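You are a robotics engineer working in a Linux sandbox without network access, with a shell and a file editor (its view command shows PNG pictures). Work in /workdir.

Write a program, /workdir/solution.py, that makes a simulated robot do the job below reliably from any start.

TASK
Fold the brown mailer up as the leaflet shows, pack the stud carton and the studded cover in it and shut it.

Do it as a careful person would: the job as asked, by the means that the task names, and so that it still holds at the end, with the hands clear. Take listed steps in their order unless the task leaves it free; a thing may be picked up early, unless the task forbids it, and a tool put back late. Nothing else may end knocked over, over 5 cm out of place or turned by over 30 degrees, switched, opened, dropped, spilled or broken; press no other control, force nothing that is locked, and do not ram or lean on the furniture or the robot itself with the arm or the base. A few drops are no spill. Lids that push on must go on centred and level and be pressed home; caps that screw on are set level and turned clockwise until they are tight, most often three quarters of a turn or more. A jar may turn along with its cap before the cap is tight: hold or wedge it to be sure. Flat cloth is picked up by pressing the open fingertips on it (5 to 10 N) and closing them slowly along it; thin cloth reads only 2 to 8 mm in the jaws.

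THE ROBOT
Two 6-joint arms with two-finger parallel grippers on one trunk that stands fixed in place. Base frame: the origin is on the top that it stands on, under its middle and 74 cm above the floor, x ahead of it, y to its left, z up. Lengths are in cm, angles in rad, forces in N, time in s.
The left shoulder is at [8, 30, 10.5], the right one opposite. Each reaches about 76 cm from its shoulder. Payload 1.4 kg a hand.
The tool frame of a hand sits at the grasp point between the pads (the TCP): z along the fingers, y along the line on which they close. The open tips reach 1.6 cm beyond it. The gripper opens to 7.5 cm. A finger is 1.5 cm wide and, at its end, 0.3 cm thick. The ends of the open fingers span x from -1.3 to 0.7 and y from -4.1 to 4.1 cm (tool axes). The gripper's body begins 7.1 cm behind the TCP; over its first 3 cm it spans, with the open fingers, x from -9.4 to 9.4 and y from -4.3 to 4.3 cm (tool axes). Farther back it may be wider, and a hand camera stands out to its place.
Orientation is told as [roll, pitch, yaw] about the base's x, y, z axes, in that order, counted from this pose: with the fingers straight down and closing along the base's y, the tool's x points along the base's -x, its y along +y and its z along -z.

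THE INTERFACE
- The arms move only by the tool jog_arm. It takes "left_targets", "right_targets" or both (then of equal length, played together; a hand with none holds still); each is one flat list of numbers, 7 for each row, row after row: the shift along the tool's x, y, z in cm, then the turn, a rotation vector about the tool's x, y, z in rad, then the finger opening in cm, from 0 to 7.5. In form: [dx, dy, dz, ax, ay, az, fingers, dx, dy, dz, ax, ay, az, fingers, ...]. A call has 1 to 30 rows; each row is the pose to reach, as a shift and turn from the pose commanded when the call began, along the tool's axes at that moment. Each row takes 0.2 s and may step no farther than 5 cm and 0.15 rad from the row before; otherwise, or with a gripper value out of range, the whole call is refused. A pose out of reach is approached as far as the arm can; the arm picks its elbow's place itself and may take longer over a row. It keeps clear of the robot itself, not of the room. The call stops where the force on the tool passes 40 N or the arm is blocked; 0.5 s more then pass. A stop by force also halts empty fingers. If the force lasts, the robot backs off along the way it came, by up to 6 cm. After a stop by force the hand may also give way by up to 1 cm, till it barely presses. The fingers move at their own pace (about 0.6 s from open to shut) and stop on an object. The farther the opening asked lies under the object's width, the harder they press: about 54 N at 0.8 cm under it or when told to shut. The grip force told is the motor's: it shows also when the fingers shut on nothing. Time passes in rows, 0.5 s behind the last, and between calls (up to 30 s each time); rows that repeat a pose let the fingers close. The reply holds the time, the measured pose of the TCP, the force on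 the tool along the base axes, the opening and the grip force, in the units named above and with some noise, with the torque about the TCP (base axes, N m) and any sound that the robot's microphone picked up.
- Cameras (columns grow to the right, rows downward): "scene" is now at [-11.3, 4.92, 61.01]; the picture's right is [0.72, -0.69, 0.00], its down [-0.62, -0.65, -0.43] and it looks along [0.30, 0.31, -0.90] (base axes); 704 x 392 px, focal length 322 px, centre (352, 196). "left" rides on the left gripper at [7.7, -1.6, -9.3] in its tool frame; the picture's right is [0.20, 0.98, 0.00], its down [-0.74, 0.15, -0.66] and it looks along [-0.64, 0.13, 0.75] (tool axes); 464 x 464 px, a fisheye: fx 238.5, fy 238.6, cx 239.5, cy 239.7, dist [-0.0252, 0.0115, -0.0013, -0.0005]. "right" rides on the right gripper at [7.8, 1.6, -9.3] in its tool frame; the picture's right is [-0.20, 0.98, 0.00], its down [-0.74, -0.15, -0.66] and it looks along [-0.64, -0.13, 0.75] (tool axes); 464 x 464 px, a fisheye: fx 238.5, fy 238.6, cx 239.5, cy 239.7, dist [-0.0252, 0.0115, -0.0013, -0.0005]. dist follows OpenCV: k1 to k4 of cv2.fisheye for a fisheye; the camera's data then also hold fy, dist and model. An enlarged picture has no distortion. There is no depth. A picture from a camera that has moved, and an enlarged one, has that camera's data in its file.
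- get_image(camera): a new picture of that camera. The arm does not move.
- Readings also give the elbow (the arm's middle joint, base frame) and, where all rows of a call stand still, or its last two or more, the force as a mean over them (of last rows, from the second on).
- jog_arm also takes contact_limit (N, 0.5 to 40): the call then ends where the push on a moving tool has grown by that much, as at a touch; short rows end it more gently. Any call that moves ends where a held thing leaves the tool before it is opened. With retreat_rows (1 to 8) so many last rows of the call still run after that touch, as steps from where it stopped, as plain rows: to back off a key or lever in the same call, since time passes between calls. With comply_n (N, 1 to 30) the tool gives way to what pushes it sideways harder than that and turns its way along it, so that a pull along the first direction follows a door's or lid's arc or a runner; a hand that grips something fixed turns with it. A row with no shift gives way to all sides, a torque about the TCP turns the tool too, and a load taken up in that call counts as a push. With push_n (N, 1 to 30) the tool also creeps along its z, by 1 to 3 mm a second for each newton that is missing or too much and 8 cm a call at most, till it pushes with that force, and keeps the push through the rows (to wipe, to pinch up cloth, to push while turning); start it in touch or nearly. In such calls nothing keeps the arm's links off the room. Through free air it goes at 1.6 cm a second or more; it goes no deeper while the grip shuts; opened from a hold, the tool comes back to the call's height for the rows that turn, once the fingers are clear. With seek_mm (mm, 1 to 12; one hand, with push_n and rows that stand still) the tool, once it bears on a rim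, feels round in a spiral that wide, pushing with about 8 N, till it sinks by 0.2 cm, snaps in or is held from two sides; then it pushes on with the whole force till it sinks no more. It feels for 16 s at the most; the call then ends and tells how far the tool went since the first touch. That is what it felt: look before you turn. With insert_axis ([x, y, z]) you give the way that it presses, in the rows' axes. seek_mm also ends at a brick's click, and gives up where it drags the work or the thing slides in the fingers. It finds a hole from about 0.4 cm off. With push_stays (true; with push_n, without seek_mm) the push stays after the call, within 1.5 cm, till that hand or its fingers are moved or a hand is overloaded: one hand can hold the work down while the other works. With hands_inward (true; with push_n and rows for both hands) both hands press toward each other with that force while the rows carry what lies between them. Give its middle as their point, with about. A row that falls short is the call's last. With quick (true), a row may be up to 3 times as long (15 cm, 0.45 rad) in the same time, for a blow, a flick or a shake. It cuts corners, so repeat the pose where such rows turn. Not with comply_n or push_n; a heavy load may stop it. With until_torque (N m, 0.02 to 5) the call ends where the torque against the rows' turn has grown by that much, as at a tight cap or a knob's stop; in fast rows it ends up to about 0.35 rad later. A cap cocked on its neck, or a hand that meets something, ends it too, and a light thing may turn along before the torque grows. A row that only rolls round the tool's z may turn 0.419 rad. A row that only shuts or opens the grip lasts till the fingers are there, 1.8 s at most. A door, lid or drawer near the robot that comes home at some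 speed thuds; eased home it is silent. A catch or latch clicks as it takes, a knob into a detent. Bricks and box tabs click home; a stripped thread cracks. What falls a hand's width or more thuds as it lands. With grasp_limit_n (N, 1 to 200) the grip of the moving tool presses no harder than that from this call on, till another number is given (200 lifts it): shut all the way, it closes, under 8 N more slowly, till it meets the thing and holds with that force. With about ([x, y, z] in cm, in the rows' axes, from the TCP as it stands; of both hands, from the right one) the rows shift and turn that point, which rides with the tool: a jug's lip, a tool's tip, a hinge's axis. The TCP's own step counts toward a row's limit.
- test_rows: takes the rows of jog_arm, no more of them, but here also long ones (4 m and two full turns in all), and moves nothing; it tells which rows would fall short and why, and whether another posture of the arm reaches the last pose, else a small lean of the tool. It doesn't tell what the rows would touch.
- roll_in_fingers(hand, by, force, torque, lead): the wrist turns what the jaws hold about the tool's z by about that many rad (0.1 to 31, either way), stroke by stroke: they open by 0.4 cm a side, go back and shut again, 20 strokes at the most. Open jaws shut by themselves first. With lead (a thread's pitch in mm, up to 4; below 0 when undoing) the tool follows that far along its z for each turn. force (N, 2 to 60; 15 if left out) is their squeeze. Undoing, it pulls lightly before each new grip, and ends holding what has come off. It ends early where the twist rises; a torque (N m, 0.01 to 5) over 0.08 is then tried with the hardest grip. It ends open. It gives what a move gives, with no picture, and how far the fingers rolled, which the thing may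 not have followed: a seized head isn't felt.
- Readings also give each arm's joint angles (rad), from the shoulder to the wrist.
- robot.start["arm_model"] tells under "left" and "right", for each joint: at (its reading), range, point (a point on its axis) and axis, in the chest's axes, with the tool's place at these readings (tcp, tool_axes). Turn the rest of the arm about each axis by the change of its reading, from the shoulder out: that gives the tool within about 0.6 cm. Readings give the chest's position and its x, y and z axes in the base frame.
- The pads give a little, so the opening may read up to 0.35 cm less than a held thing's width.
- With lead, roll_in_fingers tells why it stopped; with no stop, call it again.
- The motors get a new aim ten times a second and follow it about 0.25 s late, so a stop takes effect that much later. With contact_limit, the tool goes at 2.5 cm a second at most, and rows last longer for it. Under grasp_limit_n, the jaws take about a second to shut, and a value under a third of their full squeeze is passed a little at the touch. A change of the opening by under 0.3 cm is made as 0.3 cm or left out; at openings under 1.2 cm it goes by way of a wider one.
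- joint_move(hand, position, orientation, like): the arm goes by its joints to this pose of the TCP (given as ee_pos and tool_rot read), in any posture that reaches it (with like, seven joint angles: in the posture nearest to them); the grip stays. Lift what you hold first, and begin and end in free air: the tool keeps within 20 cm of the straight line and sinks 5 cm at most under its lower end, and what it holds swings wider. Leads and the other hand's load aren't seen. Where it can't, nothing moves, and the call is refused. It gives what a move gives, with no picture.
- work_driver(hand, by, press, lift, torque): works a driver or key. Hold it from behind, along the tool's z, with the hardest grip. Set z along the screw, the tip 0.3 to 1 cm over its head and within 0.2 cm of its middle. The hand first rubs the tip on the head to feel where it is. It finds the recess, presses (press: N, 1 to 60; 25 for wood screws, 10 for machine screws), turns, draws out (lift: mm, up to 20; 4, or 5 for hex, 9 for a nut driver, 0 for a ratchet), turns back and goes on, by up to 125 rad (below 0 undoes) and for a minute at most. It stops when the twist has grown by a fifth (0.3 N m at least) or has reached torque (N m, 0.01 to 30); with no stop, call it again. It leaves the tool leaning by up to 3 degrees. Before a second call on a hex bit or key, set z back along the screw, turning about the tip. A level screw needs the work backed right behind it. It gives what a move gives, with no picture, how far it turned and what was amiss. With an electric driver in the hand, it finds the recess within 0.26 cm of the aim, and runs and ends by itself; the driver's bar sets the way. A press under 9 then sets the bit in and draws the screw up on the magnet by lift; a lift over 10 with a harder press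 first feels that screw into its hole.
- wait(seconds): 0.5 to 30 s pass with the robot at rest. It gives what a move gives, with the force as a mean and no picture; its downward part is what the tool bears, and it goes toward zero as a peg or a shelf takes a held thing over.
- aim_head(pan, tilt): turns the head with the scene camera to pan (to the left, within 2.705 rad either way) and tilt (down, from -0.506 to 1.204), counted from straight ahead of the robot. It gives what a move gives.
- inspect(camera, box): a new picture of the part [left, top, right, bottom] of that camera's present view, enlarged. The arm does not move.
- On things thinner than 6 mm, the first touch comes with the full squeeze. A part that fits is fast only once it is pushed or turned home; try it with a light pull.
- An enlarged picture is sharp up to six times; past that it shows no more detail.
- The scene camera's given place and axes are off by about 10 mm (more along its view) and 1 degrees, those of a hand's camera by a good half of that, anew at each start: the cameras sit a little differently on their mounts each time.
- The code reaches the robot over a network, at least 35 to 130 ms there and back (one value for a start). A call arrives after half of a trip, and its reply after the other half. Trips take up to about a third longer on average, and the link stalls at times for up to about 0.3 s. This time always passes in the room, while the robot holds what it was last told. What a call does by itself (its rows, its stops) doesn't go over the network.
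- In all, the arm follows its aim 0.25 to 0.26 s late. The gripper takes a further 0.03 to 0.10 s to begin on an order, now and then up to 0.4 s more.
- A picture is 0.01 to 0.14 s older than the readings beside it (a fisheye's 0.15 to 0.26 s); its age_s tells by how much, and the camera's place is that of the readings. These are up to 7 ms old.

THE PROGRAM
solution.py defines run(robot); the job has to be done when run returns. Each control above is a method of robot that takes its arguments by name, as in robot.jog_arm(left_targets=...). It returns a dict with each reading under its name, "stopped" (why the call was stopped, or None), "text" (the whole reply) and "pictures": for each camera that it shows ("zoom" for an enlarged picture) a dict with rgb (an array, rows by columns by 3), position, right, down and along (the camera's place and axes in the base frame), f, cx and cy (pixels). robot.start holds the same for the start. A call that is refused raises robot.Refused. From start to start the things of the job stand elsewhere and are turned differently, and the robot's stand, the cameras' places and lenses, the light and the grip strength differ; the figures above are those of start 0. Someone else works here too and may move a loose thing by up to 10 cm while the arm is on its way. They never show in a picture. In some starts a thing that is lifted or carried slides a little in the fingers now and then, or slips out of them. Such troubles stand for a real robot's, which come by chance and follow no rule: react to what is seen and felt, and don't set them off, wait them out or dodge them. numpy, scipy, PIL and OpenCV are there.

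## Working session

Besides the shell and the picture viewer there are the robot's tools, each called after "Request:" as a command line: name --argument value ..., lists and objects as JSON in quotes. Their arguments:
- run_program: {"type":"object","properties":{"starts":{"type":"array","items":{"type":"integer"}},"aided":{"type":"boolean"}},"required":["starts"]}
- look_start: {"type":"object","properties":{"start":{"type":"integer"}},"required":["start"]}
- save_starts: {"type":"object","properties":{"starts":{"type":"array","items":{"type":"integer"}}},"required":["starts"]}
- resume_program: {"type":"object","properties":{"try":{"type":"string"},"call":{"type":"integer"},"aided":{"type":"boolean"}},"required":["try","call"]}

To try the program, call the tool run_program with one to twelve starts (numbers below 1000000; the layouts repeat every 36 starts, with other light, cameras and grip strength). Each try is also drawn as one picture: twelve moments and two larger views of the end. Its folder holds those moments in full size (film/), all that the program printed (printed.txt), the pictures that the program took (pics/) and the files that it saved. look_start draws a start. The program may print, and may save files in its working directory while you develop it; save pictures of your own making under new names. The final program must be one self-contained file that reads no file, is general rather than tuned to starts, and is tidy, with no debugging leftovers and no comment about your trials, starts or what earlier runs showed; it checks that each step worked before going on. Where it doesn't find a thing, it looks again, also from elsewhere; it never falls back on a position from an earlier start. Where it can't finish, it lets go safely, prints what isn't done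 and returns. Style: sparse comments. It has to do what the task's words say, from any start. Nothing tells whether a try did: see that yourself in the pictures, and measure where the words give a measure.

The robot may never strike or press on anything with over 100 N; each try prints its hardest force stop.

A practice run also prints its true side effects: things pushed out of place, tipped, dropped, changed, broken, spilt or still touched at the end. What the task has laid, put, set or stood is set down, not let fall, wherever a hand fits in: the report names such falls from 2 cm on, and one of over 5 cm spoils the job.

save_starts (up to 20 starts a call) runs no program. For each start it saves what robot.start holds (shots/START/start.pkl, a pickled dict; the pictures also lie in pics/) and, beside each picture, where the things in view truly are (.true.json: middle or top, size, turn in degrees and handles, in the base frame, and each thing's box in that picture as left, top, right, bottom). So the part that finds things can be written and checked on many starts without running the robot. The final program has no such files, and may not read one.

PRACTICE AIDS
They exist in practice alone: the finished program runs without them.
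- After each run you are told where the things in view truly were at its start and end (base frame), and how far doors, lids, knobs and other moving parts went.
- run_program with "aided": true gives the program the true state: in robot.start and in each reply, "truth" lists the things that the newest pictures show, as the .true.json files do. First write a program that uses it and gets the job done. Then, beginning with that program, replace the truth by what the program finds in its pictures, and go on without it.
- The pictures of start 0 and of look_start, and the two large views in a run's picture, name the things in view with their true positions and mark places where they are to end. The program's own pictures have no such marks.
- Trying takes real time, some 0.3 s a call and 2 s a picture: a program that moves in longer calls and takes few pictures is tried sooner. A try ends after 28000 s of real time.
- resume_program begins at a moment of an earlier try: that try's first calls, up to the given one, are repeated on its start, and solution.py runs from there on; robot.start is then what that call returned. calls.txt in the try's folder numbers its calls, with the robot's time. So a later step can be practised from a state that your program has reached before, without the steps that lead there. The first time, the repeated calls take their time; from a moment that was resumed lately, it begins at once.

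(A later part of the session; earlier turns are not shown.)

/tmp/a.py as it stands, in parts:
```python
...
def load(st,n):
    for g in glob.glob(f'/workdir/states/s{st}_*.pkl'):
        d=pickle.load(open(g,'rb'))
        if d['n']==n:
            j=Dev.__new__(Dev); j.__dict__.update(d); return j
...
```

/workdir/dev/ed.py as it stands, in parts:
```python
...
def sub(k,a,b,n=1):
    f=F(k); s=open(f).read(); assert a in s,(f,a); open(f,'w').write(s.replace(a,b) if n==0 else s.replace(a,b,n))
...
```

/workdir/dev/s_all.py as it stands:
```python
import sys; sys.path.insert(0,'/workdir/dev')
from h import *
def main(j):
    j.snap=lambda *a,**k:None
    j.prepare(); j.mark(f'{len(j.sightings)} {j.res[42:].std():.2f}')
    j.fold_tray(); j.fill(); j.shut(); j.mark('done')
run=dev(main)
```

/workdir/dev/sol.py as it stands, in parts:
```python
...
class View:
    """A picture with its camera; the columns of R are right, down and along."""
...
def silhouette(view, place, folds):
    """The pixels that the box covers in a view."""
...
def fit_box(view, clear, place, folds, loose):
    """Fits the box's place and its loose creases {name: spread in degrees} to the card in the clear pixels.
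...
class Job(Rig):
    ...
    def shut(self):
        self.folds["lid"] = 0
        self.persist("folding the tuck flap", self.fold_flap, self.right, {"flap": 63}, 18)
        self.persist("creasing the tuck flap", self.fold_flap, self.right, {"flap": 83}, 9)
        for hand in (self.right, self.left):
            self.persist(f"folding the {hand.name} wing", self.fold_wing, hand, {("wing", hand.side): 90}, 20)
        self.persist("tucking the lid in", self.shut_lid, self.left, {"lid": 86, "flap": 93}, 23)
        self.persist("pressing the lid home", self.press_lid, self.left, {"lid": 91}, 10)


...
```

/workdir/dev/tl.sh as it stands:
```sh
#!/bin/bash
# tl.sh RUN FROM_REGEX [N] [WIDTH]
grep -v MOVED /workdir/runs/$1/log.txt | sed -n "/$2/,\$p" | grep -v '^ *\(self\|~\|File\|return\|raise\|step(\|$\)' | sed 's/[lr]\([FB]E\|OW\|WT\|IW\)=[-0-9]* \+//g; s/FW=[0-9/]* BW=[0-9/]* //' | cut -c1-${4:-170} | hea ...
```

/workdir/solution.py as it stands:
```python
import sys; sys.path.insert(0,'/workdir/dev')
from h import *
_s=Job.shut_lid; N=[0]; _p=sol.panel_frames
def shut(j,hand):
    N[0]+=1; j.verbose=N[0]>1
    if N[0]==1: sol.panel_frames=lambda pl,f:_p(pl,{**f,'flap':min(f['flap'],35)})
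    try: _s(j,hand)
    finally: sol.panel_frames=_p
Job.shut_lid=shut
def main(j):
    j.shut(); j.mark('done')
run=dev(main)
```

```bash
cd /workdir && bash dev/tl.sh 101_start118 "creasing the tuck" 6;  bash dev/tl.sh 101_start118 "seated" 40
```

```text
[469] MARK begin creasing the tuck flap t=956 box [27.8  5.9 -6. ]  FLAP=64
[471] LOOK 0.005 err [ 0.17 -0.05  0.8 ] moved [-0.03 -0.05 -0.2 ] LID=-0/0 FLAP=63/64 0.3s
[473] clasped tip [ 1.88  7.22 19.35] F[-1.5, -0.6, 0.8] op 0.24 box [27.8  6.1 -7. ]  FLAP=71
[478] turned tip [ 3.35  7.57 14.77] F[-1.0, 3.3, 0.5] op 0.24 box [28.3  5.6 -5. ] tilt 2 LID=2 rWG=-21 FLAP=141
[482] LOOK 0.010 err [ 0.25 -0.08  0.97] moved [-0.02  0.17  0.17] LID=1/1 FLAP=83/84 0.7s
[482] MARK begin folding the right wing t=993 box [27.7  6.2 -7. ]  rWG=-9 FLAP=84
[530] seated tip [ 4.8  -0.74 14.33] F[2.8, -1.7, 4.4] op 3.75 box [24.2 -4.1 19. ]  LID=6 lWG=91 rWG=91 FLAP=121
[531] . tip [ 4.23 -0.71 14.16] F[3.1, -2.2, 5.3] op 3.75 box [24.2 -4.1 19. ]  LID=9 lWG=91 rWG=91 FLAP=124
[532] . tip [ 3.73 -0.75 13.98] F[2.2, -1.3, 4.5] op 3.71 box [24.  -4.2 19. ]  LID=11 lWG=91 rWG=91 FLAP=130
[533] . tip [ 2.58 -0.74 13.57] F[3.4, 0.1, 5.0] op 3.72 box [24.  -4.2 19. ]  LID=19 lWG=91 rWG=91 FLAP=130
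[534] . tip [ 1.51 -0.72 13.06] F[2.1, -1.4, 6.8] op 3.74 box [24.  -4.2 19. ]  LID=27 lWG=91 rWG=91 FLAP=130
[535] . tip [ 0.39 -0.73 12.37] F[1.8, -2.1, 7.7] op 3.75 box [24.  -4.2 19. ]  LID=37 lWG=91 rWG=91 FLAP=130
[536] . tip [-0.81 -0.68 11.08] F[-0.2, -1.1, 4.8] op 3.75 box [24.  -4.2 19. ]  LID=49 lWG=91 rWG=91 FLAP=128
[537] . tip [-1.66 -0.6   9.61] F[-0.3, 0.5, 4.1] op 3.75 box [24.  -4.2 19. ]  LID=62 lWG=91 rWG=91 FLAP=125
[538] . tip [-1.85 -0.57  8.52] F[-2.0, -1.3, 3.6] op 4.09 box [24.2 -4.1 19. ]  LID=71 lWG=91 rWG=91 FLAP=115
[538] down tip [-1.85 -0.57  8.52] F[-2.0, -1.3, 3.6] op 4.09 box [24.2 -4.1 19. ]  LID=71 lWG=91 rWG=91 FLAP=115
[539] . tip [-1.7  -0.81  7.87] F[-2.8, 4.6, 1.7] op 4.42 box [24.3 -4.1 19. ]  LID=75 lWG=91 rWG=91 FLAP=104
[540] . tip [-1.36 -0.85  5.95] F[0.2, 0.0, 3.5] op 6.57 box [24.3 -4.1 19. ]  LID=90 lWG=91 rWG=91 FLAP=90
[541] . tip [-1.54 -0.92  6.04] F[2.7, -1.2, 3.2] op 6.57 box [24.3 -4.1 19. ]  LID=90 lWG=91 rWG=91 FLAP=90
[542] . tip [-1.79 -0.78  5.87] F[2.5, -2.7, 2.9] op 6.57 box [24.2 -4.1 19. ]  LID=91 lWG=91 rWG=91 FLAP=89
[543] pressed tip [-1.96 -0.77  5.91] F[2.8, -2.0, 3.0] op 6.57 box [24.2 -4.1 19. ]  LID=91 lWG=91 rWG=91 FLAP=89
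[544] . tip [-1.88 -0.69 16.79] F[-2.6, 4.5, -2.7] op 6.57 box [24.2 -4.1 19. ]  LID=91 lWG=91 rWG=91 FLAP=89
[547] LOOK 0.021 err [ 0.11 -0.21 -0.46] moved [-0.1  -0.01 -0.45] LID=86/91 FLAP=93/89 1.0s
[547] MARK begin pressing the lid home t=1145 box [24.2 -4.1 19. ]  LID=91 lWG=91 rWG=91 FLAP=89
[549] LOOK 0.014 err [ 0.13 -0.21  0.4 ] moved [ 0.02 -0.    0.86] 0.4s
[550] . tip [-3.97  0.18  5.62] F[1.7, -2.2, 9.1] op 0.0 box [24.2 -4.1 19. ]  LID=91 lWG=91 rWG=91 FLAP=89
[551] home tip [-3.97  0.18  5.62] F[1.7, -1.4, 6.9] op 0.0 box [24.2 -4.1 19. ]  LID=91 lWG=91 rWG=91 FLAP=89
[552] . tip [-3.78  0.12 11.46] F[-1.7, 3.7, -1.5] op 0.0 box [24.2 -4.1 19. ]  LID=91 lWG=91 rWG=91 FLAP=89
[554] LOOK 0.018 err [ 0.13 -0.21  0.23] moved [0.02 0.   0.69] LID=91/91 1.0s
[554] MARK done t=1166 box [24.2 -4.1 19. ]  LID=91 lWG=91 rWG=91 FLAP=89
```

```bash
cd /workdir && cp dev/s_all.py solution.py && python -c "import solution" && cat > /tmp/t3.py <<'E'
import sys; sys.path.insert(0,'/workdir/dev')
from h import *
d=pickle.load(open('/workdir/runs/098_start116/look588.pkl','rb'))
v=View(d['data'],'scene',{}); clear=np.float32(d['clear'])
for lid,flap in ((91,89),(55,55),(52,40),(55,82),(48,70),(58,20)):
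    tf={**d['tf'],'lid':lid,'flap':flap}
    seen=np.uint8(silhouette(v,d['b0']+[0.3,0.2,1],tf))
    sol.card_area=lambda view: seen
    out=[]
    for i,g in enumerate(d['g']):
        folds={**d['f0'],**g}; loose={n:6 for n in ('front','back','lid','flap')}|dict.fromkeys(g,40)
        m,p,f=fit_box(v,clear,d['b0'],folds,loose); out.append(f"{m+.003*i:.3f} {f['lid']:.0f} {f['flap']:.0f}")
    print(lid,flap,out)
E
python /tmp/t3.py
```

```text
91 89 ['0.004 86 93', '0.015 67 90', '0.035 57 91']
55 55 ['0.039 86 93', '0.018 55 84', '0.022 53 82']
52 40 ['0.062 86 93', '0.022 51 79', '0.029 50 80']
55 82 ['0.035 86 93', '0.006 54 87', '0.017 52 84']
48 70 ['0.061 86 93', '0.014 49 85', '0.013 46 81']
58 20 ['0.046 86 93', '0.029 57 85', '0.029 56 76']
```

```bash
cd /workdir && python - <<'E'
import sys; sys.path.insert(0,'/workdir/dev')
from ed import *
sub('70','{"lid": 91}, 10)','{"lid": 91}, 28)')
E
python -c "import solution"
```

```text
(no output)
```

Request:
run_program --starts '[172,125,144,168,145,146,147,148,149,150,153,154]' --aided true

```text
start 172: the program ran to its end; ended at 1261 s after 624 calls; force stops 0; side effects: none; picture: runs/102_start172/film.png
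truly, at the start (base frame, cm): brown mailer middle [24.7, -32.0, 0.2], turned 78.0 degrees; stud carton middle [16.2, 14.6, 1.0], turned 56.0 degrees; brown mailer inside top [24.3, -31.9, 0.3], turned 78.0 degrees; studded cover middle [25.3, 0.8, 0.9], turned 128.0 degrees; brown mailer front wall middle [33.7, -33.9, 0.2], turned to 0.0 degrees (shut 90.0, open 0.0); brown mailer right front ear middle [36.3, -20.9, 0.2], turned to -0.0 degrees (shut 90.0, open 0.0); brown mailer right outer wall middle [27.5, -18.4, 0.2], turned to 0.0 degrees (shut 90.0, open 0.0); brown mailer right wall top middle [28.2, -15.1, 0.2], turned to 0.0 degrees (shut 90.0, open 0.0); brown mailer left front ear middle [30.9, -46.8, 0.2], turned to -0.0 degrees (shut 90.0, open 0.0); brown mailer right inner wall middle [28.9, -11.8, 0.2], turned to 0.0 degrees (shut 90.0, open 0.0); brown mailer back wall middle [15.7, -30.1, 0.2], turned to -0.0 degrees (shut 90.0, open 0.0); brown mailer left outer wall middle [21.8, -45.6, 0.2], turned to 0.0 degrees (shut 90.0, open 0.0); brown mailer right back ear middle [18.5, -17.2, 0.2], turned to 0.0 degrees (shut 90.0, open 0.0); brown mailer left wall top middle [21.2, -48.9, 0.2], turned to 0.0 degrees (shut 90.0, open 0.0); brown mailer left inner wall middle [20.5, -52.2, 0.2], turned to 0.0 degrees (shut 90.0, open 0.0); brown mailer left back ear middle [13.1, -43.1, 0.2], turned to 0.0 degrees (shut 90.0, open 0.0)
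truly, at the end (base frame, cm): brown mailer middle [24.3, -4.6, 0.2], turned -72.0 degrees; studded cover middle [24.0, -0.7, 1.2], turned 18.0 degrees; brown mailer right wall top middle [27.5, -14.6, 6.3], turned to 80.7 degrees (shut 90.0, open 0.0); brown mailer right outer wall middle [27.6, -14.9, 3.2], turned to 89.6 degrees (shut 90.0, open 0.0); brown mailer right inner wall middle [27.4, -14.2, 3.4], turned to 98.6 degrees (shut 90.0, open 0.0); felt dauber middle [16.0, 82.0, 3.2], turned 90.0 degrees; brown mailer left wall top middle [21.1, 5.4, 6.3], turned to 80.5 degrees (shut 90.0, open 0.0); brown mailer left outer wall middle [21.0, 5.7, 3.2], turned to 89.6 degrees (shut 90.0, open 0.0); felt dauber middle [8.0, 82.0, 3.2], turned 90.0 degrees; brown mailer front wall middle [18.4, -6.5, 3.2], turned to 89.1 degrees (shut 90.0, open 0.0); brown mailer left inner wall middle [21.2, 5.1, 3.4], turned to 98.7 degrees (shut 90.0, open 0.0); brown mailer left lid wing middle [21.3, 4.6, 3.8], turned to 91.1 degrees (shut 90.0, open 0.0); brown mailer lid middle [24.3, -4.6, 6.0], turned to 90.9 degrees (shut 90.0, open 0.0)
truly, parts that move: brown mailer front wall turns from 90 (shut) to 0 (open) degrees: 0 at the start, -0.3 to 139.3 on the way, 89.1 at the end; brown mailer right front ear turns from 90 (shut) to 0 (open) degrees: -0 at the start, -6.7 to 143 on the way, 89.5 at the end; brown mailer right outer wall turns from 90 (shut) to 0 (open) degrees: 0 at the start, -0.1 to 93.2 on the way, 89.6 at the end; brown mailer right wall top turns from 90 (shut) to 0 (open) degrees: 0 at the start, 0 to 98.9 on the way, 80.7 at the end; brown mailer left front ear turns from 90 (shut) to 0 (open) degrees: -0 at the start, -6.7 to 145.4 on the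 way, 89.5 at the end; brown mailer right inner wall turns from 90 (shut) to 0 (open) degrees: 0 at the start, 0 to 113.7 on the way, 98.6 at the end; brown mailer back wall turns from 90 (shut) to 0 (open) degrees: -0 at the start, -0.9 to 138.8 on the way, 91.2 at the end; brown mailer left outer wall turns from 90 (shut) to 0 (open) degrees: 0 at the start, -3.1 to 95.1 on the way, 89.6 at the end

start 125: the program ran to its end; ended at 1257 s after 602 calls; force stops 0; side effects: none; picture: runs/102_start125/film.png
truly, at the start (base frame, cm): brown mailer middle [34.4, -29.3, 0.2], turned 98.0 degrees; stud carton middle [31.1, 11.6, 1.0], turned -49.0 degrees; brown mailer inside top [34.0, -29.3, 0.3], turned 98.0 degrees; studded cover middle [26.9, 24.1, 0.9], turned 31.0 degrees; brown mailer front wall middle [43.5, -28.0, 0.2], turned to 0.0 degrees (shut 90.0, open 0.0); brown mailer left front ear middle [45.2, -41.1, 0.2], turned to -0.0 degrees (shut 90.0, open 0.0); brown mailer left outer wall middle [36.3, -43.1, 0.2], turned to 0.0 degrees (shut 90.0, open 0.0); brown mailer back wall middle [25.2, -30.6, 0.2], turned to -0.0 degrees (shut 90.0, open 0.0); brown mailer right front ear middle [41.5, -14.9, 0.2], turned to -0.0 degrees (shut 90.0, open 0.0); brown mailer right outer wall middle [32.5, -15.5, 0.2], turned to 0.0 degrees (shut 90.0, open 0.0); brown mailer left wall top middle [36.7, -46.4, 0.2], turned to 0.0 degrees (shut 90.0, open 0.0); brown mailer left back ear middle [27.2, -43.6, 0.2], turned to 0.0 degrees (shut 90.0, open 0.0); brown mailer right wall top middle [32.0, -12.2, 0.2], turned to 0.0 degrees (shut 90.0, open 0.0); brown mailer right back ear middle [23.6, -17.4, 0.2], turned to 0.0 degrees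 (shut 90.0, open 0.0); brown mailer left inner wall middle [37.2, -49.7, 0.2], turned to 0.0 degrees (shut 90.0, open 0.0); brown mailer right inner wall middle [31.5, -8.9, 0.2], turned to 0.0 degrees (shut 90.0, open 0.0)
truly, at the end (base frame, cm): studded cover middle [23.8, -1.0, 1.2], turned 18.0 degrees; brown mailer right wall top middle [27.6, -14.6, 6.3], turned to 80.1 degrees (shut 90.0, open 0.0); brown mailer right outer wall middle [27.8, -14.9, 3.2], turned to 89.6 degrees (shut 90.0, open 0.0); brown mailer right inner wall middle [27.5, -14.2, 3.4], turned to 99.1 degrees (shut 90.0, open 0.0); brown mailer right lid wing middle [27.4, -13.7, 3.8], turned to 91.2 degrees (shut 90.0, open 0.0); leaflet middle [-14.0, -40.0, 13.3], turned 94.0 degrees; brown mailer left wall top middle [20.9, 5.4, 6.3], turned to 81.4 degrees (shut 90.0, open 0.0); brown mailer front wall middle [18.4, -6.6, 3.2], turned to 89.1 degrees (shut 90.0, open 0.0); brown mailer tuck flap middle [18.7, -6.5, 3.1], turned to 88.6 degrees (shut 90.0, open 0.0); brown mailer left outer wall middle [20.8, 5.7, 3.2], turned to 89.6 degrees (shut 90.0, open 0.0); brown mailer lid middle [24.3, -4.6, 6.0], turned to 91.0 degrees (shut 90.0, open 0.0); brown mailer left inner wall middle [21.0, 5.0, 3.4], turned to 97.9 degrees (shut 90.0, open 0.0); brown mailer left lid wing middle [21.2, 4.6, 3.8], turned to 90.8 degrees (shut 90.0, open 0.0)
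truly, parts that move: brown mailer front wall turns from 90 (shut) to 0 (open) degrees: 0 at the start, 0 to 139.7 on the way, 89.1 at the end; brown mailer left front ear turns from 90 (shut) to 0 (open) degrees: -0 at the start, -7.2 to 147.9 on the way, 89.5 at the end; brown mailer left outer wall turns from 90 (shut) to 0 (open) degrees: 0 at the start, -0.4 to 93.7 on the way, 89.6 at the end; brown mailer back wall turns from 90 (shut) to 0 (open) degrees: -0 at the start, -1.4 to 137.4 on the way, 91.2 at the end; brown mailer right front ear turns from 90 (shut) to 0 (open) degrees: -0 at the start, -7.2 to 148 on the way, 89.5 at the end; brown mailer right outer wall turns from 90 (shut) to 0 (open) degrees: 0 at the start, -0.2 to 93.5 on the way, 89.6 at the end; brown mailer left wall top turns from 90 (shut) to 0 (open) degrees: 0 at the start, -0.2 to 99.6 on the way, 81.4 at the end; brown mailer left back ear turns from 90 (shut) to 0 (open) degrees: 0 at the start, -21.1 to 143.7 on the way, 89.6 at the end

start 144: the program ran to its end; ended at 1186 s after 585 calls; force stops 0; side effects: none; picture: runs/102_start144/film.png
truly, at the start (base frame, cm): brown mailer middle [20.1, 1.5, 0.2], turned 77.0 degrees; stud carton middle [19.0, 47.0, 1.0], turned 67.0 degrees; brown mailer inside top [19.7, 1.6, 0.3], turned 77.0 degrees; studded cover middle [1.9, 53.4, 0.9], turned -77.0 degrees; brown mailer right inner wall middle [24.7, 21.6, 0.2], turned to 0.0 degrees (shut 90.0, open 0.0); brown mailer right front ear middle [31.9, 12.4, 0.2], turned to -0.0 degrees (shut 90.0, open 0.0); brown mailer right wall top middle [24.0, 18.4, 0.2], turned to 0.0 degrees (shut 90.0, open 0.0); brown mailer left front ear middle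 [26.0, -13.4, 0.2], turned to -0.0 degrees (shut 90.0, open 0.0); brown mailer right outer wall middle [23.2, 15.1, 0.2], turned to 0.0 degrees (shut 90.0, open 0.0); brown mailer left inner wall middle [15.5, -18.6, 0.2], turned to 0.0 degrees (shut 90.0, open 0.0); brown mailer left wall top middle [16.2, -15.3, 0.2], turned to 0.0 degrees (shut 90.0, open 0.0); brown mailer right back ear middle [14.2, 16.5, 0.2], turned to 0.0 degrees (shut 90.0, open 0.0); brown mailer left outer wall middle [17.0, -12.0, 0.2], turned to 0.0 degrees (shut 90.0, open 0.0); brown mailer front wall middle [29.0, -0.5, 0.2], turned to 0.0 degrees (shut 90.0, open 0.0); brown mailer right lid wing middle [4.9, 17.3, 0.2], turned to 0.0 degrees (shut 90.0, open 0.0); brown mailer left back ear middle [8.3, -9.3, 0.2], turned to 0.0 degrees (shut 90.0, open 0.0)
truly, at the end (base frame, cm): brown mailer middle [24.2, -4.5, 0.2], turned -71.0 degrees; studded cover middle [23.3, -0.8, 1.2], turned -161.0 degrees; brown mailer right wall top middle [27.5, -14.5, 6.3], turned to 78.5 degrees (shut 90.0, open 0.0); brown mailer right outer wall middle [27.6, -14.8, 3.2], turned to 89.7 degrees (shut 90.0, open 0.0); brown mailer right inner wall middle [27.4, -14.1, 3.4], turned to 100.7 degrees (shut 90.0, open 0.0); brown mailer front wall middle [18.3, -6.5, 3.2], turned to 89.2 degrees (shut 90.0, open 0.0); brown mailer tuck flap middle [18.6, -6.4, 3.1], turned to 88.6 degrees (shut 90.0, open 0.0); brown mailer left wall top middle [20.8, 5.4, 6.3], turned to 79.3 degrees (shut 90.0, open 0.0); brown mailer lid middle [24.2, -4.5, 6.0], turned to 91.0 degrees (shut 90.0, open 0.0); brown mailer left outer wall middle [20.7, 5.7, 3.2], turned to 89.6 degrees (shut 90.0, open 0.0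); brown mailer left inner wall middle [20.9, 5.1, 3.4], turned to 99.9 degrees (shut 90.0, open 0.0); brown mailer left lid wing middle [21.1, 4.7, 3.8], turned to 89.3 degrees (shut 90.0, open 0.0)
truly, parts that move: brown mailer right inner wall turns from 90 (shut) to 0 (open) degrees: 0 at the start, 0 to 110.5 on the way, 100.7 at the end; brown mailer right front ear turns from 90 (shut) to 0 (open) degrees: -0 at the start, -11.6 to 146.3 on the way, 89.6 at the end; brown mailer right wall top turns from 90 (shut) to 0 (open) degrees: 0 at the start, 0 to 99 on the way, 78.5 at the end; brown mailer left front ear turns from 90 (shut) to 0 (open) degrees: -0 at the start, -11.6 to 149.6 on the way, 89.5 at the end; brown mailer right outer wall turns from 90 (shut) to 0 (open) degrees: 0 at the start, -0.2 to 94.1 on the way, 89.7 at the end; brown mailer left inner wall turns from 90 (shut) to 0 (open) degrees: 0 at the start, 0 to 112 on the way, 99.9 at the end; brown mailer left wall top turns from 90 (shut) to 0 (open) degrees: 0 at the start, 0 to 99.5 on the way, 79.3 at the end; brown mailer right back ear turns from 90 (shut) to 0 (open) degrees: 0 at the start, -1.1 to 140.8 on the way, 89.6 at the end

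start 168: the program ran to its end; ended at 157 s after 98 calls; force stops 0; side effects: none; picture: runs/102_start168/film.png
truly, at the start (base frame, cm): brown mailer middle [23.2, -36.6, 0.2], turned 115.0 degrees; stud carton middle [23.4, 6.0, 1.0], turned -138.0 degrees; brown mailer inside top [22.8, -36.8, 0.3], turned 115.0 degrees; studded cover middle [-0.2, -17.8, 0.9], turned 25.0 degrees; brown mailer front wall middle [31.5, -32.8, 0.2], turned to 0.0 degrees (shut 90.0, open 0.0); brown mailer left front ear middle [37.0, -44.8, 0.2], turned to -0.0 degrees (shut 90.0, open 0.0); brown mailer right front ear middle [25.8, -20.8, 0.2], turned to -0.0 degrees (shut 90.0, open 0.0); brown mailer left outer wall middle [29.1, -49.2, 0.2], turned to 0.0 degrees (shut 90.0, open 0.0); brown mailer right outer wall middle [17.3, -24.0, 0.2], turned to 0.0 degrees (shut 90.0, open 0.0); brown mailer left wall top middle [30.5, -52.3, 0.2], turned to 0.0 degrees (shut 90.0, open 0.0); brown mailer right wall top middle [15.9, -21.0, 0.2], turned to 0.0 degrees (shut 90.0, open 0.0); brown mailer left inner wall middle [31.9, -55.3, 0.2], turned to 0.0 degrees (shut 90.0, open 0.0); brown mailer back wall middle [14.8, -40.5, 0.2], turned to -0.0 degrees (shut 90.0, open 0.0); brown mailer right inner wall middle [14.5, -18.0, 0.2], turned to 0.0 degrees (shut 90.0, open 0.0); brown mailer left back ear middle [20.6, -52.5, 0.2], turned to 0.0 degrees (shut 90.0, open 0.0); brown mailer right back ear middle [9.4, -28.5, 0.2], turned to 0.0 degrees (shut 90.0, open 0.0)
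truly, at the end (base frame, cm): brown mailer middle [23.2, -36.6, 0.2], turned 115.0 degrees; stud carton middle [30.4, 31.9, 1.0], turned -119.0 degrees; brown mailer inside top [22.8, -36.8, 0.3], turned 115.0 degrees; studded cover middle [-4.2, -23.9, 0.9], turned 28.0 degrees; brown mailer left outer wall middle [29.1, -49.2, 0.2], turned to 0.0 degrees (shut 90.0, open 0.0); brown mailer left wall top middle [30.5, -52.3, 0.2], turned to 0.0 degrees (shut 90.0, open 0.0); brown mailer left back ear middle [20.6, -52.5, 0.2], turned to 0.0 degrees (shut 90.0, open 0.0); brown mailer left inner wall middle [31.9, -55.3, 0.2], turned to 0.0 degrees (shut 90.0, open 0.0); brown mailer left front ear middle [37.0, -44.8, 0.2], turned to -0.0 degrees (shut 90.0, open 0.0); brown mailer back wall middle [14.8, -40.5, 0.2], turned to -0.0 degrees (shut 90.0, open 0.0); brown mailer front wall middle [31.5, -32.8, 0.2], turned to 0.0 degrees (shut 90.0, open 0.0); brown mailer left lid wing middle [11.6, -55.2, 0.2], turned to 0.0 degrees (shut 90.0, open 0.0); brown mailer lid middle [6.7, -44.4, 0.2], turned to -0.0 degrees (shut 90.0, open 0.0); brown mailer right outer wall middle [17.3, -24.0, 0.2], turned to 0.0 degrees (shut 90.0, open 0.0); brown mailer right back ear middle [9.4, -28.5, 0.2], turned to 0.0 degrees (shut 90.0, open 0.0); brown mailer right front ear middle [25.8, -20.8, 0.2], turned to -0.0 degrees (shut 90.0, open 0.0)
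truly, parts that move: brown mailer front wall turns from 90 (shut) to 0 (open) degrees: 0 at the start, 0 to 0 on the way, 0 at the end; brown mailer left front ear turns from 90 (shut) to 0 (open) degrees: -0 at the start, -0 to -0 on the way, -0 at the end; brown mailer right front ear turns from 90 (shut) to 0 (open) degrees: -0 at the start, -0 to -0 on the way, -0 at the end; brown mailer left outer wall turns from 90 (shut) to 0 (open) degrees: 0 at the start, 0 to 0 on the way, 0 at the end; brown mailer right outer wall turns from 90 (shut) to 0 (open) degrees: 0 at the start, 0 to 0 on the way, 0 at the end; brown mailer left wall top turns from 90 (shut) to 0 (open) degrees: 0 at the start, 0 to 0 on the way, 0 at the end; brown mailer right wall top turns from 90 (shut) to 0 (open) degrees: 0 at the start, 0 to 0 on the way, 0 at the end; brown mailer left inner wall turns from 90 (shut) to 0 (open) degrees: 0 at the start, 0 to 0 on the way, 0 at the end

start 145: the program ran to its end; ended at 1229 s after 620 calls; force stops 0; side effects: none; picture: runs/102_start145/film.png
truly, at the start (base frame, cm): brown mailer middle [22.3, -21.3, 0.2], turned 79.0 degrees; stud carton middle [30.4, 9.0, 1.0], turned -151.0 degrees; brown mailer inside top [21.9, -21.3, 0.3], turned 79.0 degrees; studded cover middle [22.8, 29.6, 0.9], turned 40.0 degrees; brown mailer front wall middle [31.3, -23.1, 0.2], turned to 0.0 degrees (shut 90.0, open 0.0); brown mailer left front ear middle [28.6, -36.1, 0.2], turned to -0.0 degrees (shut 90.0, open 0.0); brown mailer right front ear middle [33.7, -10.1, 0.2], turned to -0.0 degrees (shut 90.0, open 0.0); brown mailer left outer wall middle [19.6, -35.0, 0.2], turned to 0.0 degrees (shut 90.0,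 open 0.0); brown mailer left wall top middle [19.0, -38.3, 0.2], turned to 0.0 degrees (shut 90.0, open 0.0); brown mailer left inner wall middle [18.3, -41.6, 0.2], turned to 0.0 degrees (shut 90.0, open 0.0); brown mailer right outer wall middle [24.9, -7.7, 0.2], turned to 0.0 degrees (shut 90.0, open 0.0); brown mailer back wall middle [13.2, -19.6, 0.2], turned to -0.0 degrees (shut 90.0, open 0.0); brown mailer right wall top middle [25.6, -4.4, 0.2], turned to 0.0 degrees (shut 90.0, open 0.0); brown mailer right inner wall middle [26.2, -1.1, 0.2], turned to 0.0 degrees (shut 90.0, open 0.0); brown mailer right back ear middle [15.9, -6.6, 0.2], turned to 0.0 degrees (shut 90.0, open 0.0); brown mailer lid middle [4.4, -17.8, 0.2], turned to -0.0 degrees (shut 90.0, open 0.0)
truly, at the end (base frame, cm): brown mailer middle [24.3, -4.5, 0.2], turned -72.0 degrees; studded cover middle [24.4, -0.6, 1.2], turned 19.0 degrees; brown mailer right wall top middle [27.6, -14.5, 6.3], turned to 80.2 degrees (shut 90.0, open 0.0); brown mailer right outer wall middle [27.7, -14.8, 3.2], turned to 89.6 degrees (shut 90.0, open 0.0); brown mailer right inner wall middle [27.5, -14.1, 3.4], turned to 99.1 degrees (shut 90.0, open 0.0); brown mailer front wall middle [18.4, -6.5, 3.2], turned to 89.2 degrees (shut 90.0, open 0.0); brown mailer left wall top middle [21.0, 5.5, 6.3], turned to 80.4 degrees (shut 90.0, open 0.0); brown mailer lid middle [24.3, -4.5, 6.0], turned to 91.0 degrees (shut 90.0, open 0.0); brown mailer left outer wall middle [20.9, 5.8, 3.2], turned to 89.6 degrees (shut 90.0, open 0.0); brown mailer left lid wing middle [21.2, 4.7, 3.8], turned to 90.8 degrees (shut 90.0, open 0.0); brown mailer back wall middle [30.1, -2.6, 3.2], turned to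 91.2 degrees (shut 90.0, open 0.0)
truly, parts that move: brown mailer front wall turns from 90 (shut) to 0 (open) degrees: 0 at the start, -0.1 to 142.3 on the way, 89.2 at the end; brown mailer left front ear turns from 90 (shut) to 0 (open) degrees: -0 at the start, -12.8 to 143.3 on the way, 89.5 at the end; brown mailer right front ear turns from 90 (shut) to 0 (open) degrees: -0 at the start, -12.8 to 149.2 on the way, 89.5 at the end; brown mailer left outer wall turns from 90 (shut) to 0 (open) degrees: 0 at the start, -2.6 to 93.7 on the way, 89.6 at the end; brown mailer left wall top turns from 90 (shut) to 0 (open) degrees: 0 at the start, 0 to 99.3 on the way, 80.4 at the end; brown mailer left inner wall turns from 90 (shut) to 0 (open) degrees: 0 at the start, 0 to 108.4 on the way, 98.8 at the end; brown mailer right outer wall turns from 90 (shut) to 0 (open) degrees: 0 at the start, -0.2 to 93.7 on the way, 89.6 at the end; brown mailer back wall turns from 90 (shut) to 0 (open) degrees: -0 at the start, -0.4 to 138.3 on the way, 91.2 at the end

start 146: the program ran to its end; ended at 1199 s after 590 calls; force stops 0; side effects: none; picture: runs/102_start146/film.png
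truly, at the start (base frame, cm): brown mailer middle [25.8, -18.5, 0.2], turned 121.0 degrees; stud carton middle [21.8, 22.0, 1.0], turned -54.0 degrees; brown mailer inside top [25.4, -18.7, 0.3], turned 121.0 degrees; studded cover middle [27.5, 9.0, 0.9], turned -57.0 degrees; brown mailer left front ear middle [40.4, -25.1, 0.2], turned to -0.0 degrees (shut 90.0, open 0.0); brown mailer left wall top middle [34.7, -33.3, 0.2], turned to 0.0 degrees (shut 90.0, open 0.0); brown mailer left outer wall middle [32.9, -30.4, 0.2], turned to 0.0 degrees (shut 90.0, open 0.0); brown mailer left inner wall middle [36.4, -36.1, 0.2], turned to 0.0 degrees (shut 90.0, open 0.0); brown mailer left back ear middle [24.8, -34.5, 0.2], turned to 0.0 degrees (shut 90.0, open 0.0); brown mailer front wall middle [33.6, -13.7, 0.2], turned to 0.0 degrees (shut 90.0, open 0.0); brown mailer back wall middle [17.9, -23.2, 0.2], turned to -0.0 degrees (shut 90.0, open 0.0); brown mailer left lid wing middle [16.2, -38.2, 0.2], turned to 0.0 degrees (shut 90.0, open 0.0); brown mailer lid middle [10.1, -27.9, 0.2], turned to -0.0 degrees (shut 90.0, open 0.0); brown mailer right front ear middle [26.7, -2.5, 0.2], turned to -0.0 degrees (shut 90.0, open 0.0); brown mailer right outer wall middle [18.6, -6.6, 0.2], turned to 0.0 degrees (shut 90.0, open 0.0); brown mailer right back ear middle [11.2, -11.8, 0.2], turned to 0.0 degrees (shut 90.0, open 0.0)
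truly, at the end (base frame, cm): studded cover middle [23.6, 0.1, 1.2], turned 19.0 degrees; brown mailer right wall top middle [27.9, -13.7, 6.3], turned to 79.3 degrees (shut 90.0, open 0.0); brown mailer right outer wall middle [28.0, -14.0, 3.2], turned to 89.6 degrees (shut 90.0, open 0.0); brown mailer right inner wall middle [27.8, -13.3, 3.4], turned to 99.9 degrees (shut 90.0, open 0.0); brown mailer left wall top middle [20.9, 6.1, 6.3], turned to 80.8 degrees (shut 90.0, open 0.0); felt dauber middle [21.0, 87.0, 3.2], turned 90.0 degrees; brown mailer front wall middle [18.6, -5.8, 3.2], turned to 89.1 degrees (shut 90.0, open 0.0); brown mailer left outer wall middle [20.8, 6.5, 3.2], turned to 89.6 degrees (shut 90.0, open 0.0); brown mailer lid middle [24.4, -3.8, 6.0], turned to 91.0 degrees (shut 90.0, open 0.0); brown mailer left lid wing middle [21.2, 5.4, 3.8], turned to 90.2 degrees (shut 90.0, open 0.0); felt dauber middle [13.0, 87.0, 3.2], turned 90.0 degrees
truly, parts that move: brown mailer left front ear turns from 90 (shut) to 0 (open) degrees: -0 at the start, -11.5 to 143.6 on the way, 89.5 at the end; brown mailer left wall top turns from 90 (shut) to 0 (open) degrees: 0 at the start, 0 to 99.6 on the way, 80.8 at the end; brown mailer left outer wall turns from 90 (shut) to 0 (open) degrees: 0 at the start, -0.5 to 93.4 on the way, 89.6 at the end; brown mailer left inner wall turns from 90 (shut) to 0 (open) degrees: 0 at the start, 0 to 106.1 on the way, 98.4 at the end; brown mailer left back ear turns from 90 (shut) to 0 (open) degrees: 0 at the start, -21.3 to 140.4 on the way, 89.6 at the end; brown mailer front wall turns from 90 (shut) to 0 (open) degrees: 0 at the start, 0 to 141.7 on the way, 89.1 at the end; brown mailer back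 wall turns from 90 (shut) to 0 (open) degrees: -0 at the start, -1.4 to 137.9 on the way, 91.2 at the end; brown mailer left lid wing turns from 90 (shut) to 0 (open) degrees: 0 at the start, 0 to 153.5 on the way, 90.2 at the end

start 147: the program ran to its end; ended at 1245 s after 611 calls; force stops 0; side effects: none; picture: runs/102_start147/film.png
truly, at the start (base frame, cm): brown mailer middle [23.9, -15.9, 0.2], turned 67.0 degrees; stud carton middle [19.2, 35.8, 1.0], turned 60.0 degrees; brown mailer inside top [23.5, -15.8, 0.3], turned 67.0 degrees; studded cover middle [22.1, 14.0, 0.9], turned 98.0 degrees; brown mailer front wall middle [32.3, -19.5, 0.2], turned to 0.0 degrees (shut 90.0, open 0.0); brown mailer left front ear middle [27.0, -31.6, 0.2], turned to -0.0 degrees (shut 90.0, open 0.0); brown mailer left outer wall middle [18.4, -28.7, 0.2], turned to 0.0 degrees (shut 90.0, open 0.0); brown mailer right front ear middle [37.4, -7.3, 0.2], turned to -0.0 degrees (shut 90.0, open 0.0); brown mailer left wall top middle [17.1, -31.8, 0.2], turned to 0.0 degrees (shut 90.0, open 0.0); brown mailer left inner wall middle [15.8, -34.9, 0.2], turned to 0.0 degrees (shut 90.0, open 0.0); brown mailer right outer wall middle [29.3, -3.1, 0.2], turned to 0.0 degrees (shut 90.0, open 0.0); brown mailer back wall middle [15.4, -12.3, 0.2], turned to -0.0 degrees (shut 90.0, open 0.0); brown mailer left back ear middle [10.3, -24.5, 0.2], turned to 0.0 degrees (shut 90.0, open 0.0); brown mailer right wall top middle [30.6, 0.0, 0.2], turned to 0.0 degrees (shut 90.0, open 0.0); brown mailer right inner wall middle [31.9, 3.1, 0.2], turned to 0.0 degrees (shut 90.0, open 0.0); brown mailer right back ear middle [20.7, -0.2,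 0.2], turned to 0.0 degrees (shut 90.0, open 0.0)
truly, at the end (base frame, cm): brown mailer middle [24.6, -4.4, 0.2], turned -72.0 degrees; studded cover middle [24.3, -0.6, 1.2], turned 19.0 degrees; brown mailer right wall top middle [27.9, -14.4, 6.3], turned to 80.3 degrees (shut 90.0, open 0.0); brown mailer right outer wall middle [28.0, -14.7, 3.2], turned to 89.6 degrees (shut 90.0, open 0.0); brown mailer right inner wall middle [27.7, -14.0, 3.4], turned to 99.0 degrees (shut 90.0, open 0.0); brown mailer left wall top middle [21.3, 5.6, 6.3], turned to 79.8 degrees (shut 90.0, open 0.0); brown mailer front wall middle [18.7, -6.4, 3.2], turned to 89.1 degrees (shut 90.0, open 0.0); brown mailer left outer wall middle [21.2, 5.9, 3.2], turned to 89.6 degrees (shut 90.0, open 0.0); brown mailer lid middle [24.6, -4.4, 6.0], turned to 91.0 degrees (shut 90.0, open 0.0); brown mailer left inner wall middle [21.4, 5.2, 3.4], turned to 99.4 degrees (shut 90.0, open 0.0); brown mailer left lid wing middle [21.5, 4.8, 3.8], turned to 90.9 degrees (shut 90.0, open 0.0)
truly, parts that move: brown mailer front wall turns from 90 (shut) to 0 (open) degrees: 0 at the start, 0 to 142.3 on the way, 89.1 at the end; brown mailer left front ear turns from 90 (shut) to 0 (open) degrees: -0 at the start, -12.7 to 146.7 on the way, 89.5 at the end; brown mailer left outer wall turns from 90 (shut) to 0 (open) degrees: 0 at the start, -2.1 to 94.1 on the way, 89.6 at the end; brown mailer right front ear turns from 90 (shut) to 0 (open) degrees: -0 at the start, -12.7 to 145.5 on the way, 89.5 at the end; brown mailer left wall top turns from 90 (shut) to 0 (open) degrees: 0 at the start, 0 to 99.6 on the way, 79.8 at the end; brown mailer left inner wall turns from 90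 (shut) to 0 (open) degrees: 0 at the start, 0 to 110.6 on the way, 99.4 at the end; brown mailer right outer wall turns from 90 (shut) to 0 (open) degrees: 0 at the start, -0.2 to 93.6 on the way, 89.6 at the end; brown mailer back wall turns from 90 (shut) to 0 (open) degrees: -0 at the start, -0.7 to 138.5 on the way, 91.2 at the end

start 148: the program ran to its end; ended at 1222 s after 597 calls; force stops 0; side effects: none; picture: runs/102_start148/film.png
truly, at the start (base frame, cm): brown mailer middle [22.8, 8.7, 0.2], turned 63.0 degrees; stud carton middle [27.4, 37.9, 1.0], turned -33.0 degrees; brown mailer inside top [22.4, 8.9, 0.3], turned 63.0 degrees; studded cover middle [10.5, 47.9, 0.9], turned 165.0 degrees; brown mailer right inner wall middle [32.2, 27.0, 0.2], turned to 0.0 degrees (shut 90.0, open 0.0); brown mailer right wall top middle [30.7, 24.1, 0.2], turned to 0.0 degrees (shut 90.0, open 0.0); brown mailer right outer wall middle [29.1, 21.1, 0.2], turned to 0.0 degrees (shut 90.0, open 0.0); brown mailer right front ear middle [36.9, 16.3, 0.2], turned to -0.0 degrees (shut 90.0, open 0.0); brown mailer right back ear middle [20.7, 24.6, 0.2], turned to 0.0 degrees (shut 90.0, open 0.0); brown mailer front wall middle [31.0, 4.5, 0.2], turned to 0.0 degrees (shut 90.0, open 0.0); brown mailer left front ear middle [24.8, -7.2, 0.2], turned to -0.0 degrees (shut 90.0, open 0.0); brown mailer right lid wing middle [11.9, 27.7, 0.2], turned to 0.0 degrees (shut 90.0, open 0.0); brown mailer back wall middle [14.6, 12.9, 0.2], turned to -0.0 degrees (shut 90.0, open 0.0); brown mailer left inner wall middle [13.4, -9.7, 0.2], turned to 0.0 degrees (shut 90.0, open 0.0); brown mailer left wall top middle [14.9, -6.7,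 0.2], turned to 0.0 degrees (shut 90.0, open 0.0); brown mailer left outer wall middle [16.5, -3.7, 0.2], turned to 0.0 degrees (shut 90.0, open 0.0)
truly, at the end (base frame, cm): brown mailer middle [24.4, -4.5, 0.2], turned -71.0 degrees; studded cover middle [23.0, -0.6, 1.2], turned 19.0 degrees; brown mailer right wall top middle [27.8, -14.4, 6.3], turned to 77.6 degrees (shut 90.0, open 0.0); brown mailer right outer wall middle [27.9, -14.7, 3.2], turned to 89.7 degrees (shut 90.0, open 0.0); brown mailer right inner wall middle [27.6, -14.1, 3.4], turned to 101.6 degrees (shut 90.0, open 0.0); brown mailer left wall top middle [21.0, 5.5, 6.3], turned to 80.1 degrees (shut 90.0, open 0.0); brown mailer front wall middle [18.5, -6.4, 3.2], turned to 89.2 degrees (shut 90.0, open 0.0); brown mailer left outer wall middle [20.9, 5.8, 3.2], turned to 89.6 degrees (shut 90.0, open 0.0); brown mailer tuck flap middle [18.8, -6.3, 3.1], turned to 88.6 degrees (shut 90.0, open 0.0); brown mailer left inner wall middle [21.1, 5.1, 3.4], turned to 99.2 degrees (shut 90.0, open 0.0); brown mailer lid middle [24.4, -4.4, 6.0], turned to 90.9 degrees (shut 90.0, open 0.0); brown mailer left lid wing middle [21.3, 4.8, 3.8], turned to 89.3 degrees (shut 90.0, open 0.0)
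truly, parts that move: brown mailer right inner wall turns from 90 (shut) to 0 (open) degrees: 0 at the start, 0 to 110.7 on the way, 101.6 at the end; brown mailer right wall top turns from 90 (shut) to 0 (open) degrees: 0 at the start, 0 to 99.1 on the way, 77.6 at the end; brown mailer right outer wall turns from 90 (shut) to 0 (open) degrees: 0 at the start, -0.2 to 93.6 on the way, 89.7 at the end; brown mailer right front ear turns from 90 (shut) to 0 (open) degrees: -0 at the start, -12 to 146.9 on the way, 89.6 at the end; brown mailer right back ear turns from 90 (shut) to 0 (open) degrees: 0 at the start, -1 to 142.1 on the way, 89.6 at the end; brown mailer front wall turns from 90 (shut) to 0 (open) degrees: 0 at the start, -0.1 to 141.9 on the way, 89.2 at the end; brown mailer left front ear turns from 90 (shut) to 0 (open) degrees: -0 at the start, -12 to 150.2 on the way, 89.5 at the end; brown mailer right lid wing turns from 90 (shut) to 0 (open) degrees: 0 at the start, -17.9 to 154.8 on the way, 91.1 at the end

start 149: the program ran to its end; ended at 1214 s after 591 calls; force stops 0; side effects: none; picture: runs/102_start149/film.png
truly, at the start (base frame, cm): brown mailer middle [26.8, -17.3, 0.2], turned 60.0 degrees; stud carton middle [22.3, 13.2, 1.0], turned -66.0 degrees; brown mailer inside top [26.5, -17.1, 0.3], turned 60.0 degrees; studded cover middle [34.4, 15.8, 0.9], turned -45.0 degrees; brown mailer front wall middle [34.7, -21.9, 0.2], turned to 0.0 degrees (shut 90.0, open 0.0); brown mailer left front ear middle [28.0, -33.3, 0.2], turned to -0.0 degrees (shut 90.0, open 0.0); brown mailer right front ear middle [41.3, -10.4, 0.2], turned to -0.0 degrees (shut 90.0, open 0.0); brown mailer left outer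 wall middle [19.8, -29.3, 0.2], turned to 0.0 degrees (shut 90.0, open 0.0); brown mailer left wall top middle [18.1, -32.2, 0.2], turned to 0.0 degrees (shut 90.0, open 0.0); brown mailer left inner wall middle [16.4, -35.1, 0.2], turned to 0.0 degrees (shut 90.0, open 0.0); brown mailer right outer wall middle [33.8, -5.3, 0.2], turned to 0.0 degrees (shut 90.0, open 0.0); brown mailer back wall middle [18.9, -12.6, 0.2], turned to -0.0 degrees (shut 90.0, open 0.0); brown mailer right wall top middle [35.5, -2.4, 0.2], turned to 0.0 degrees (shut 90.0, open 0.0); brown mailer left back ear middle [12.3, -24.1, 0.2], turned to 0.0 degrees (shut 90.0, open 0.0); brown mailer right inner wall middle [37.2, 0.5, 0.2], turned to 0.0 degrees (shut 90.0, open 0.0); brown mailer right back ear middle [25.7, -1.3, 0.2], turned to 0.0 degrees (shut 90.0, open 0.0)
truly, at the end (base frame, cm): studded cover middle [24.3, 0.1, 1.2], turned 18.0 degrees; brown mailer right wall top middle [28.0, -14.0, 6.3], turned to 80.7 degrees (shut 90.0, open 0.0); brown mailer right outer wall middle [28.1, -14.3, 3.2], turned to 89.6 degrees (shut 90.0, open 0.0); brown mailer right inner wall middle [27.9, -13.6, 3.4], turned to 98.5 degrees (shut 90.0, open 0.0); brown mailer left wall top middle [21.2, 5.9, 6.3], turned to 80.0 degrees (shut 90.0, open 0.0); brown mailer front wall middle [18.7, -6.0, 3.2], turned to 89.1 degrees (shut 90.0, open 0.0); brown mailer left outer wall middle [21.1, 6.2, 3.2], turned to 89.6 degrees (shut 90.0, open 0.0); brown mailer lid middle [24.6, -4.0, 6.0], turned to 91.0 degrees (shut 90.0, open 0.0); felt dauber middle [21.0, 87.0, 3.2], turned 90.0 degrees; brown mailer left inner wall middle [21.4, 5.6, 3.4], turned to 99.2 degrees (shut 90.0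, open 0.0); brown mailer left lid wing middle [21.5, 5.1, 3.8], turned to 90.5 degrees (shut 90.0, open 0.0)
truly, parts that move: brown mailer front wall turns from 90 (shut) to 0 (open) degrees: 0 at the start, -0.1 to 142.8 on the way, 89.1 at the end; brown mailer left front ear turns from 90 (shut) to 0 (open) degrees: -0 at the start, -13.9 to 141.7 on the way, 89.5 at the end; brown mailer right front ear turns from 90 (shut) to 0 (open) degrees: -0 at the start, -13.9 to 148.8 on the way, 89.5 at the end; brown mailer left outer wall turns from 90 (shut) to 0 (open) degrees: 0 at the start, -0.3 to 94.3 on the way, 89.6 at the end; brown mailer left wall top turns from 90 (shut) to 0 (open) degrees: 0 at the start, 0 to 99.6 on the way, 80 at the end; brown mailer left inner wall turns from 90 (shut) to 0 (open) degrees: 0 at the start, 0 to 105.7 on the way, 99.2 at the end; brown mailer right outer wall turns from 90 (shut) to 0 (open) degrees: 0 at the start, -0.2 to 94 on the way, 89.6 at the end; brown mailer back wall turns from 90 (shut) to 0 (open) degrees: -0 at the start, -1.3 to 137.3 on the way, 91.2 at the end

start 150: the program ran to its end; ended at 1258 s after 631 calls; force stops 0; side effects: none; picture: runs/102_start150/film.png
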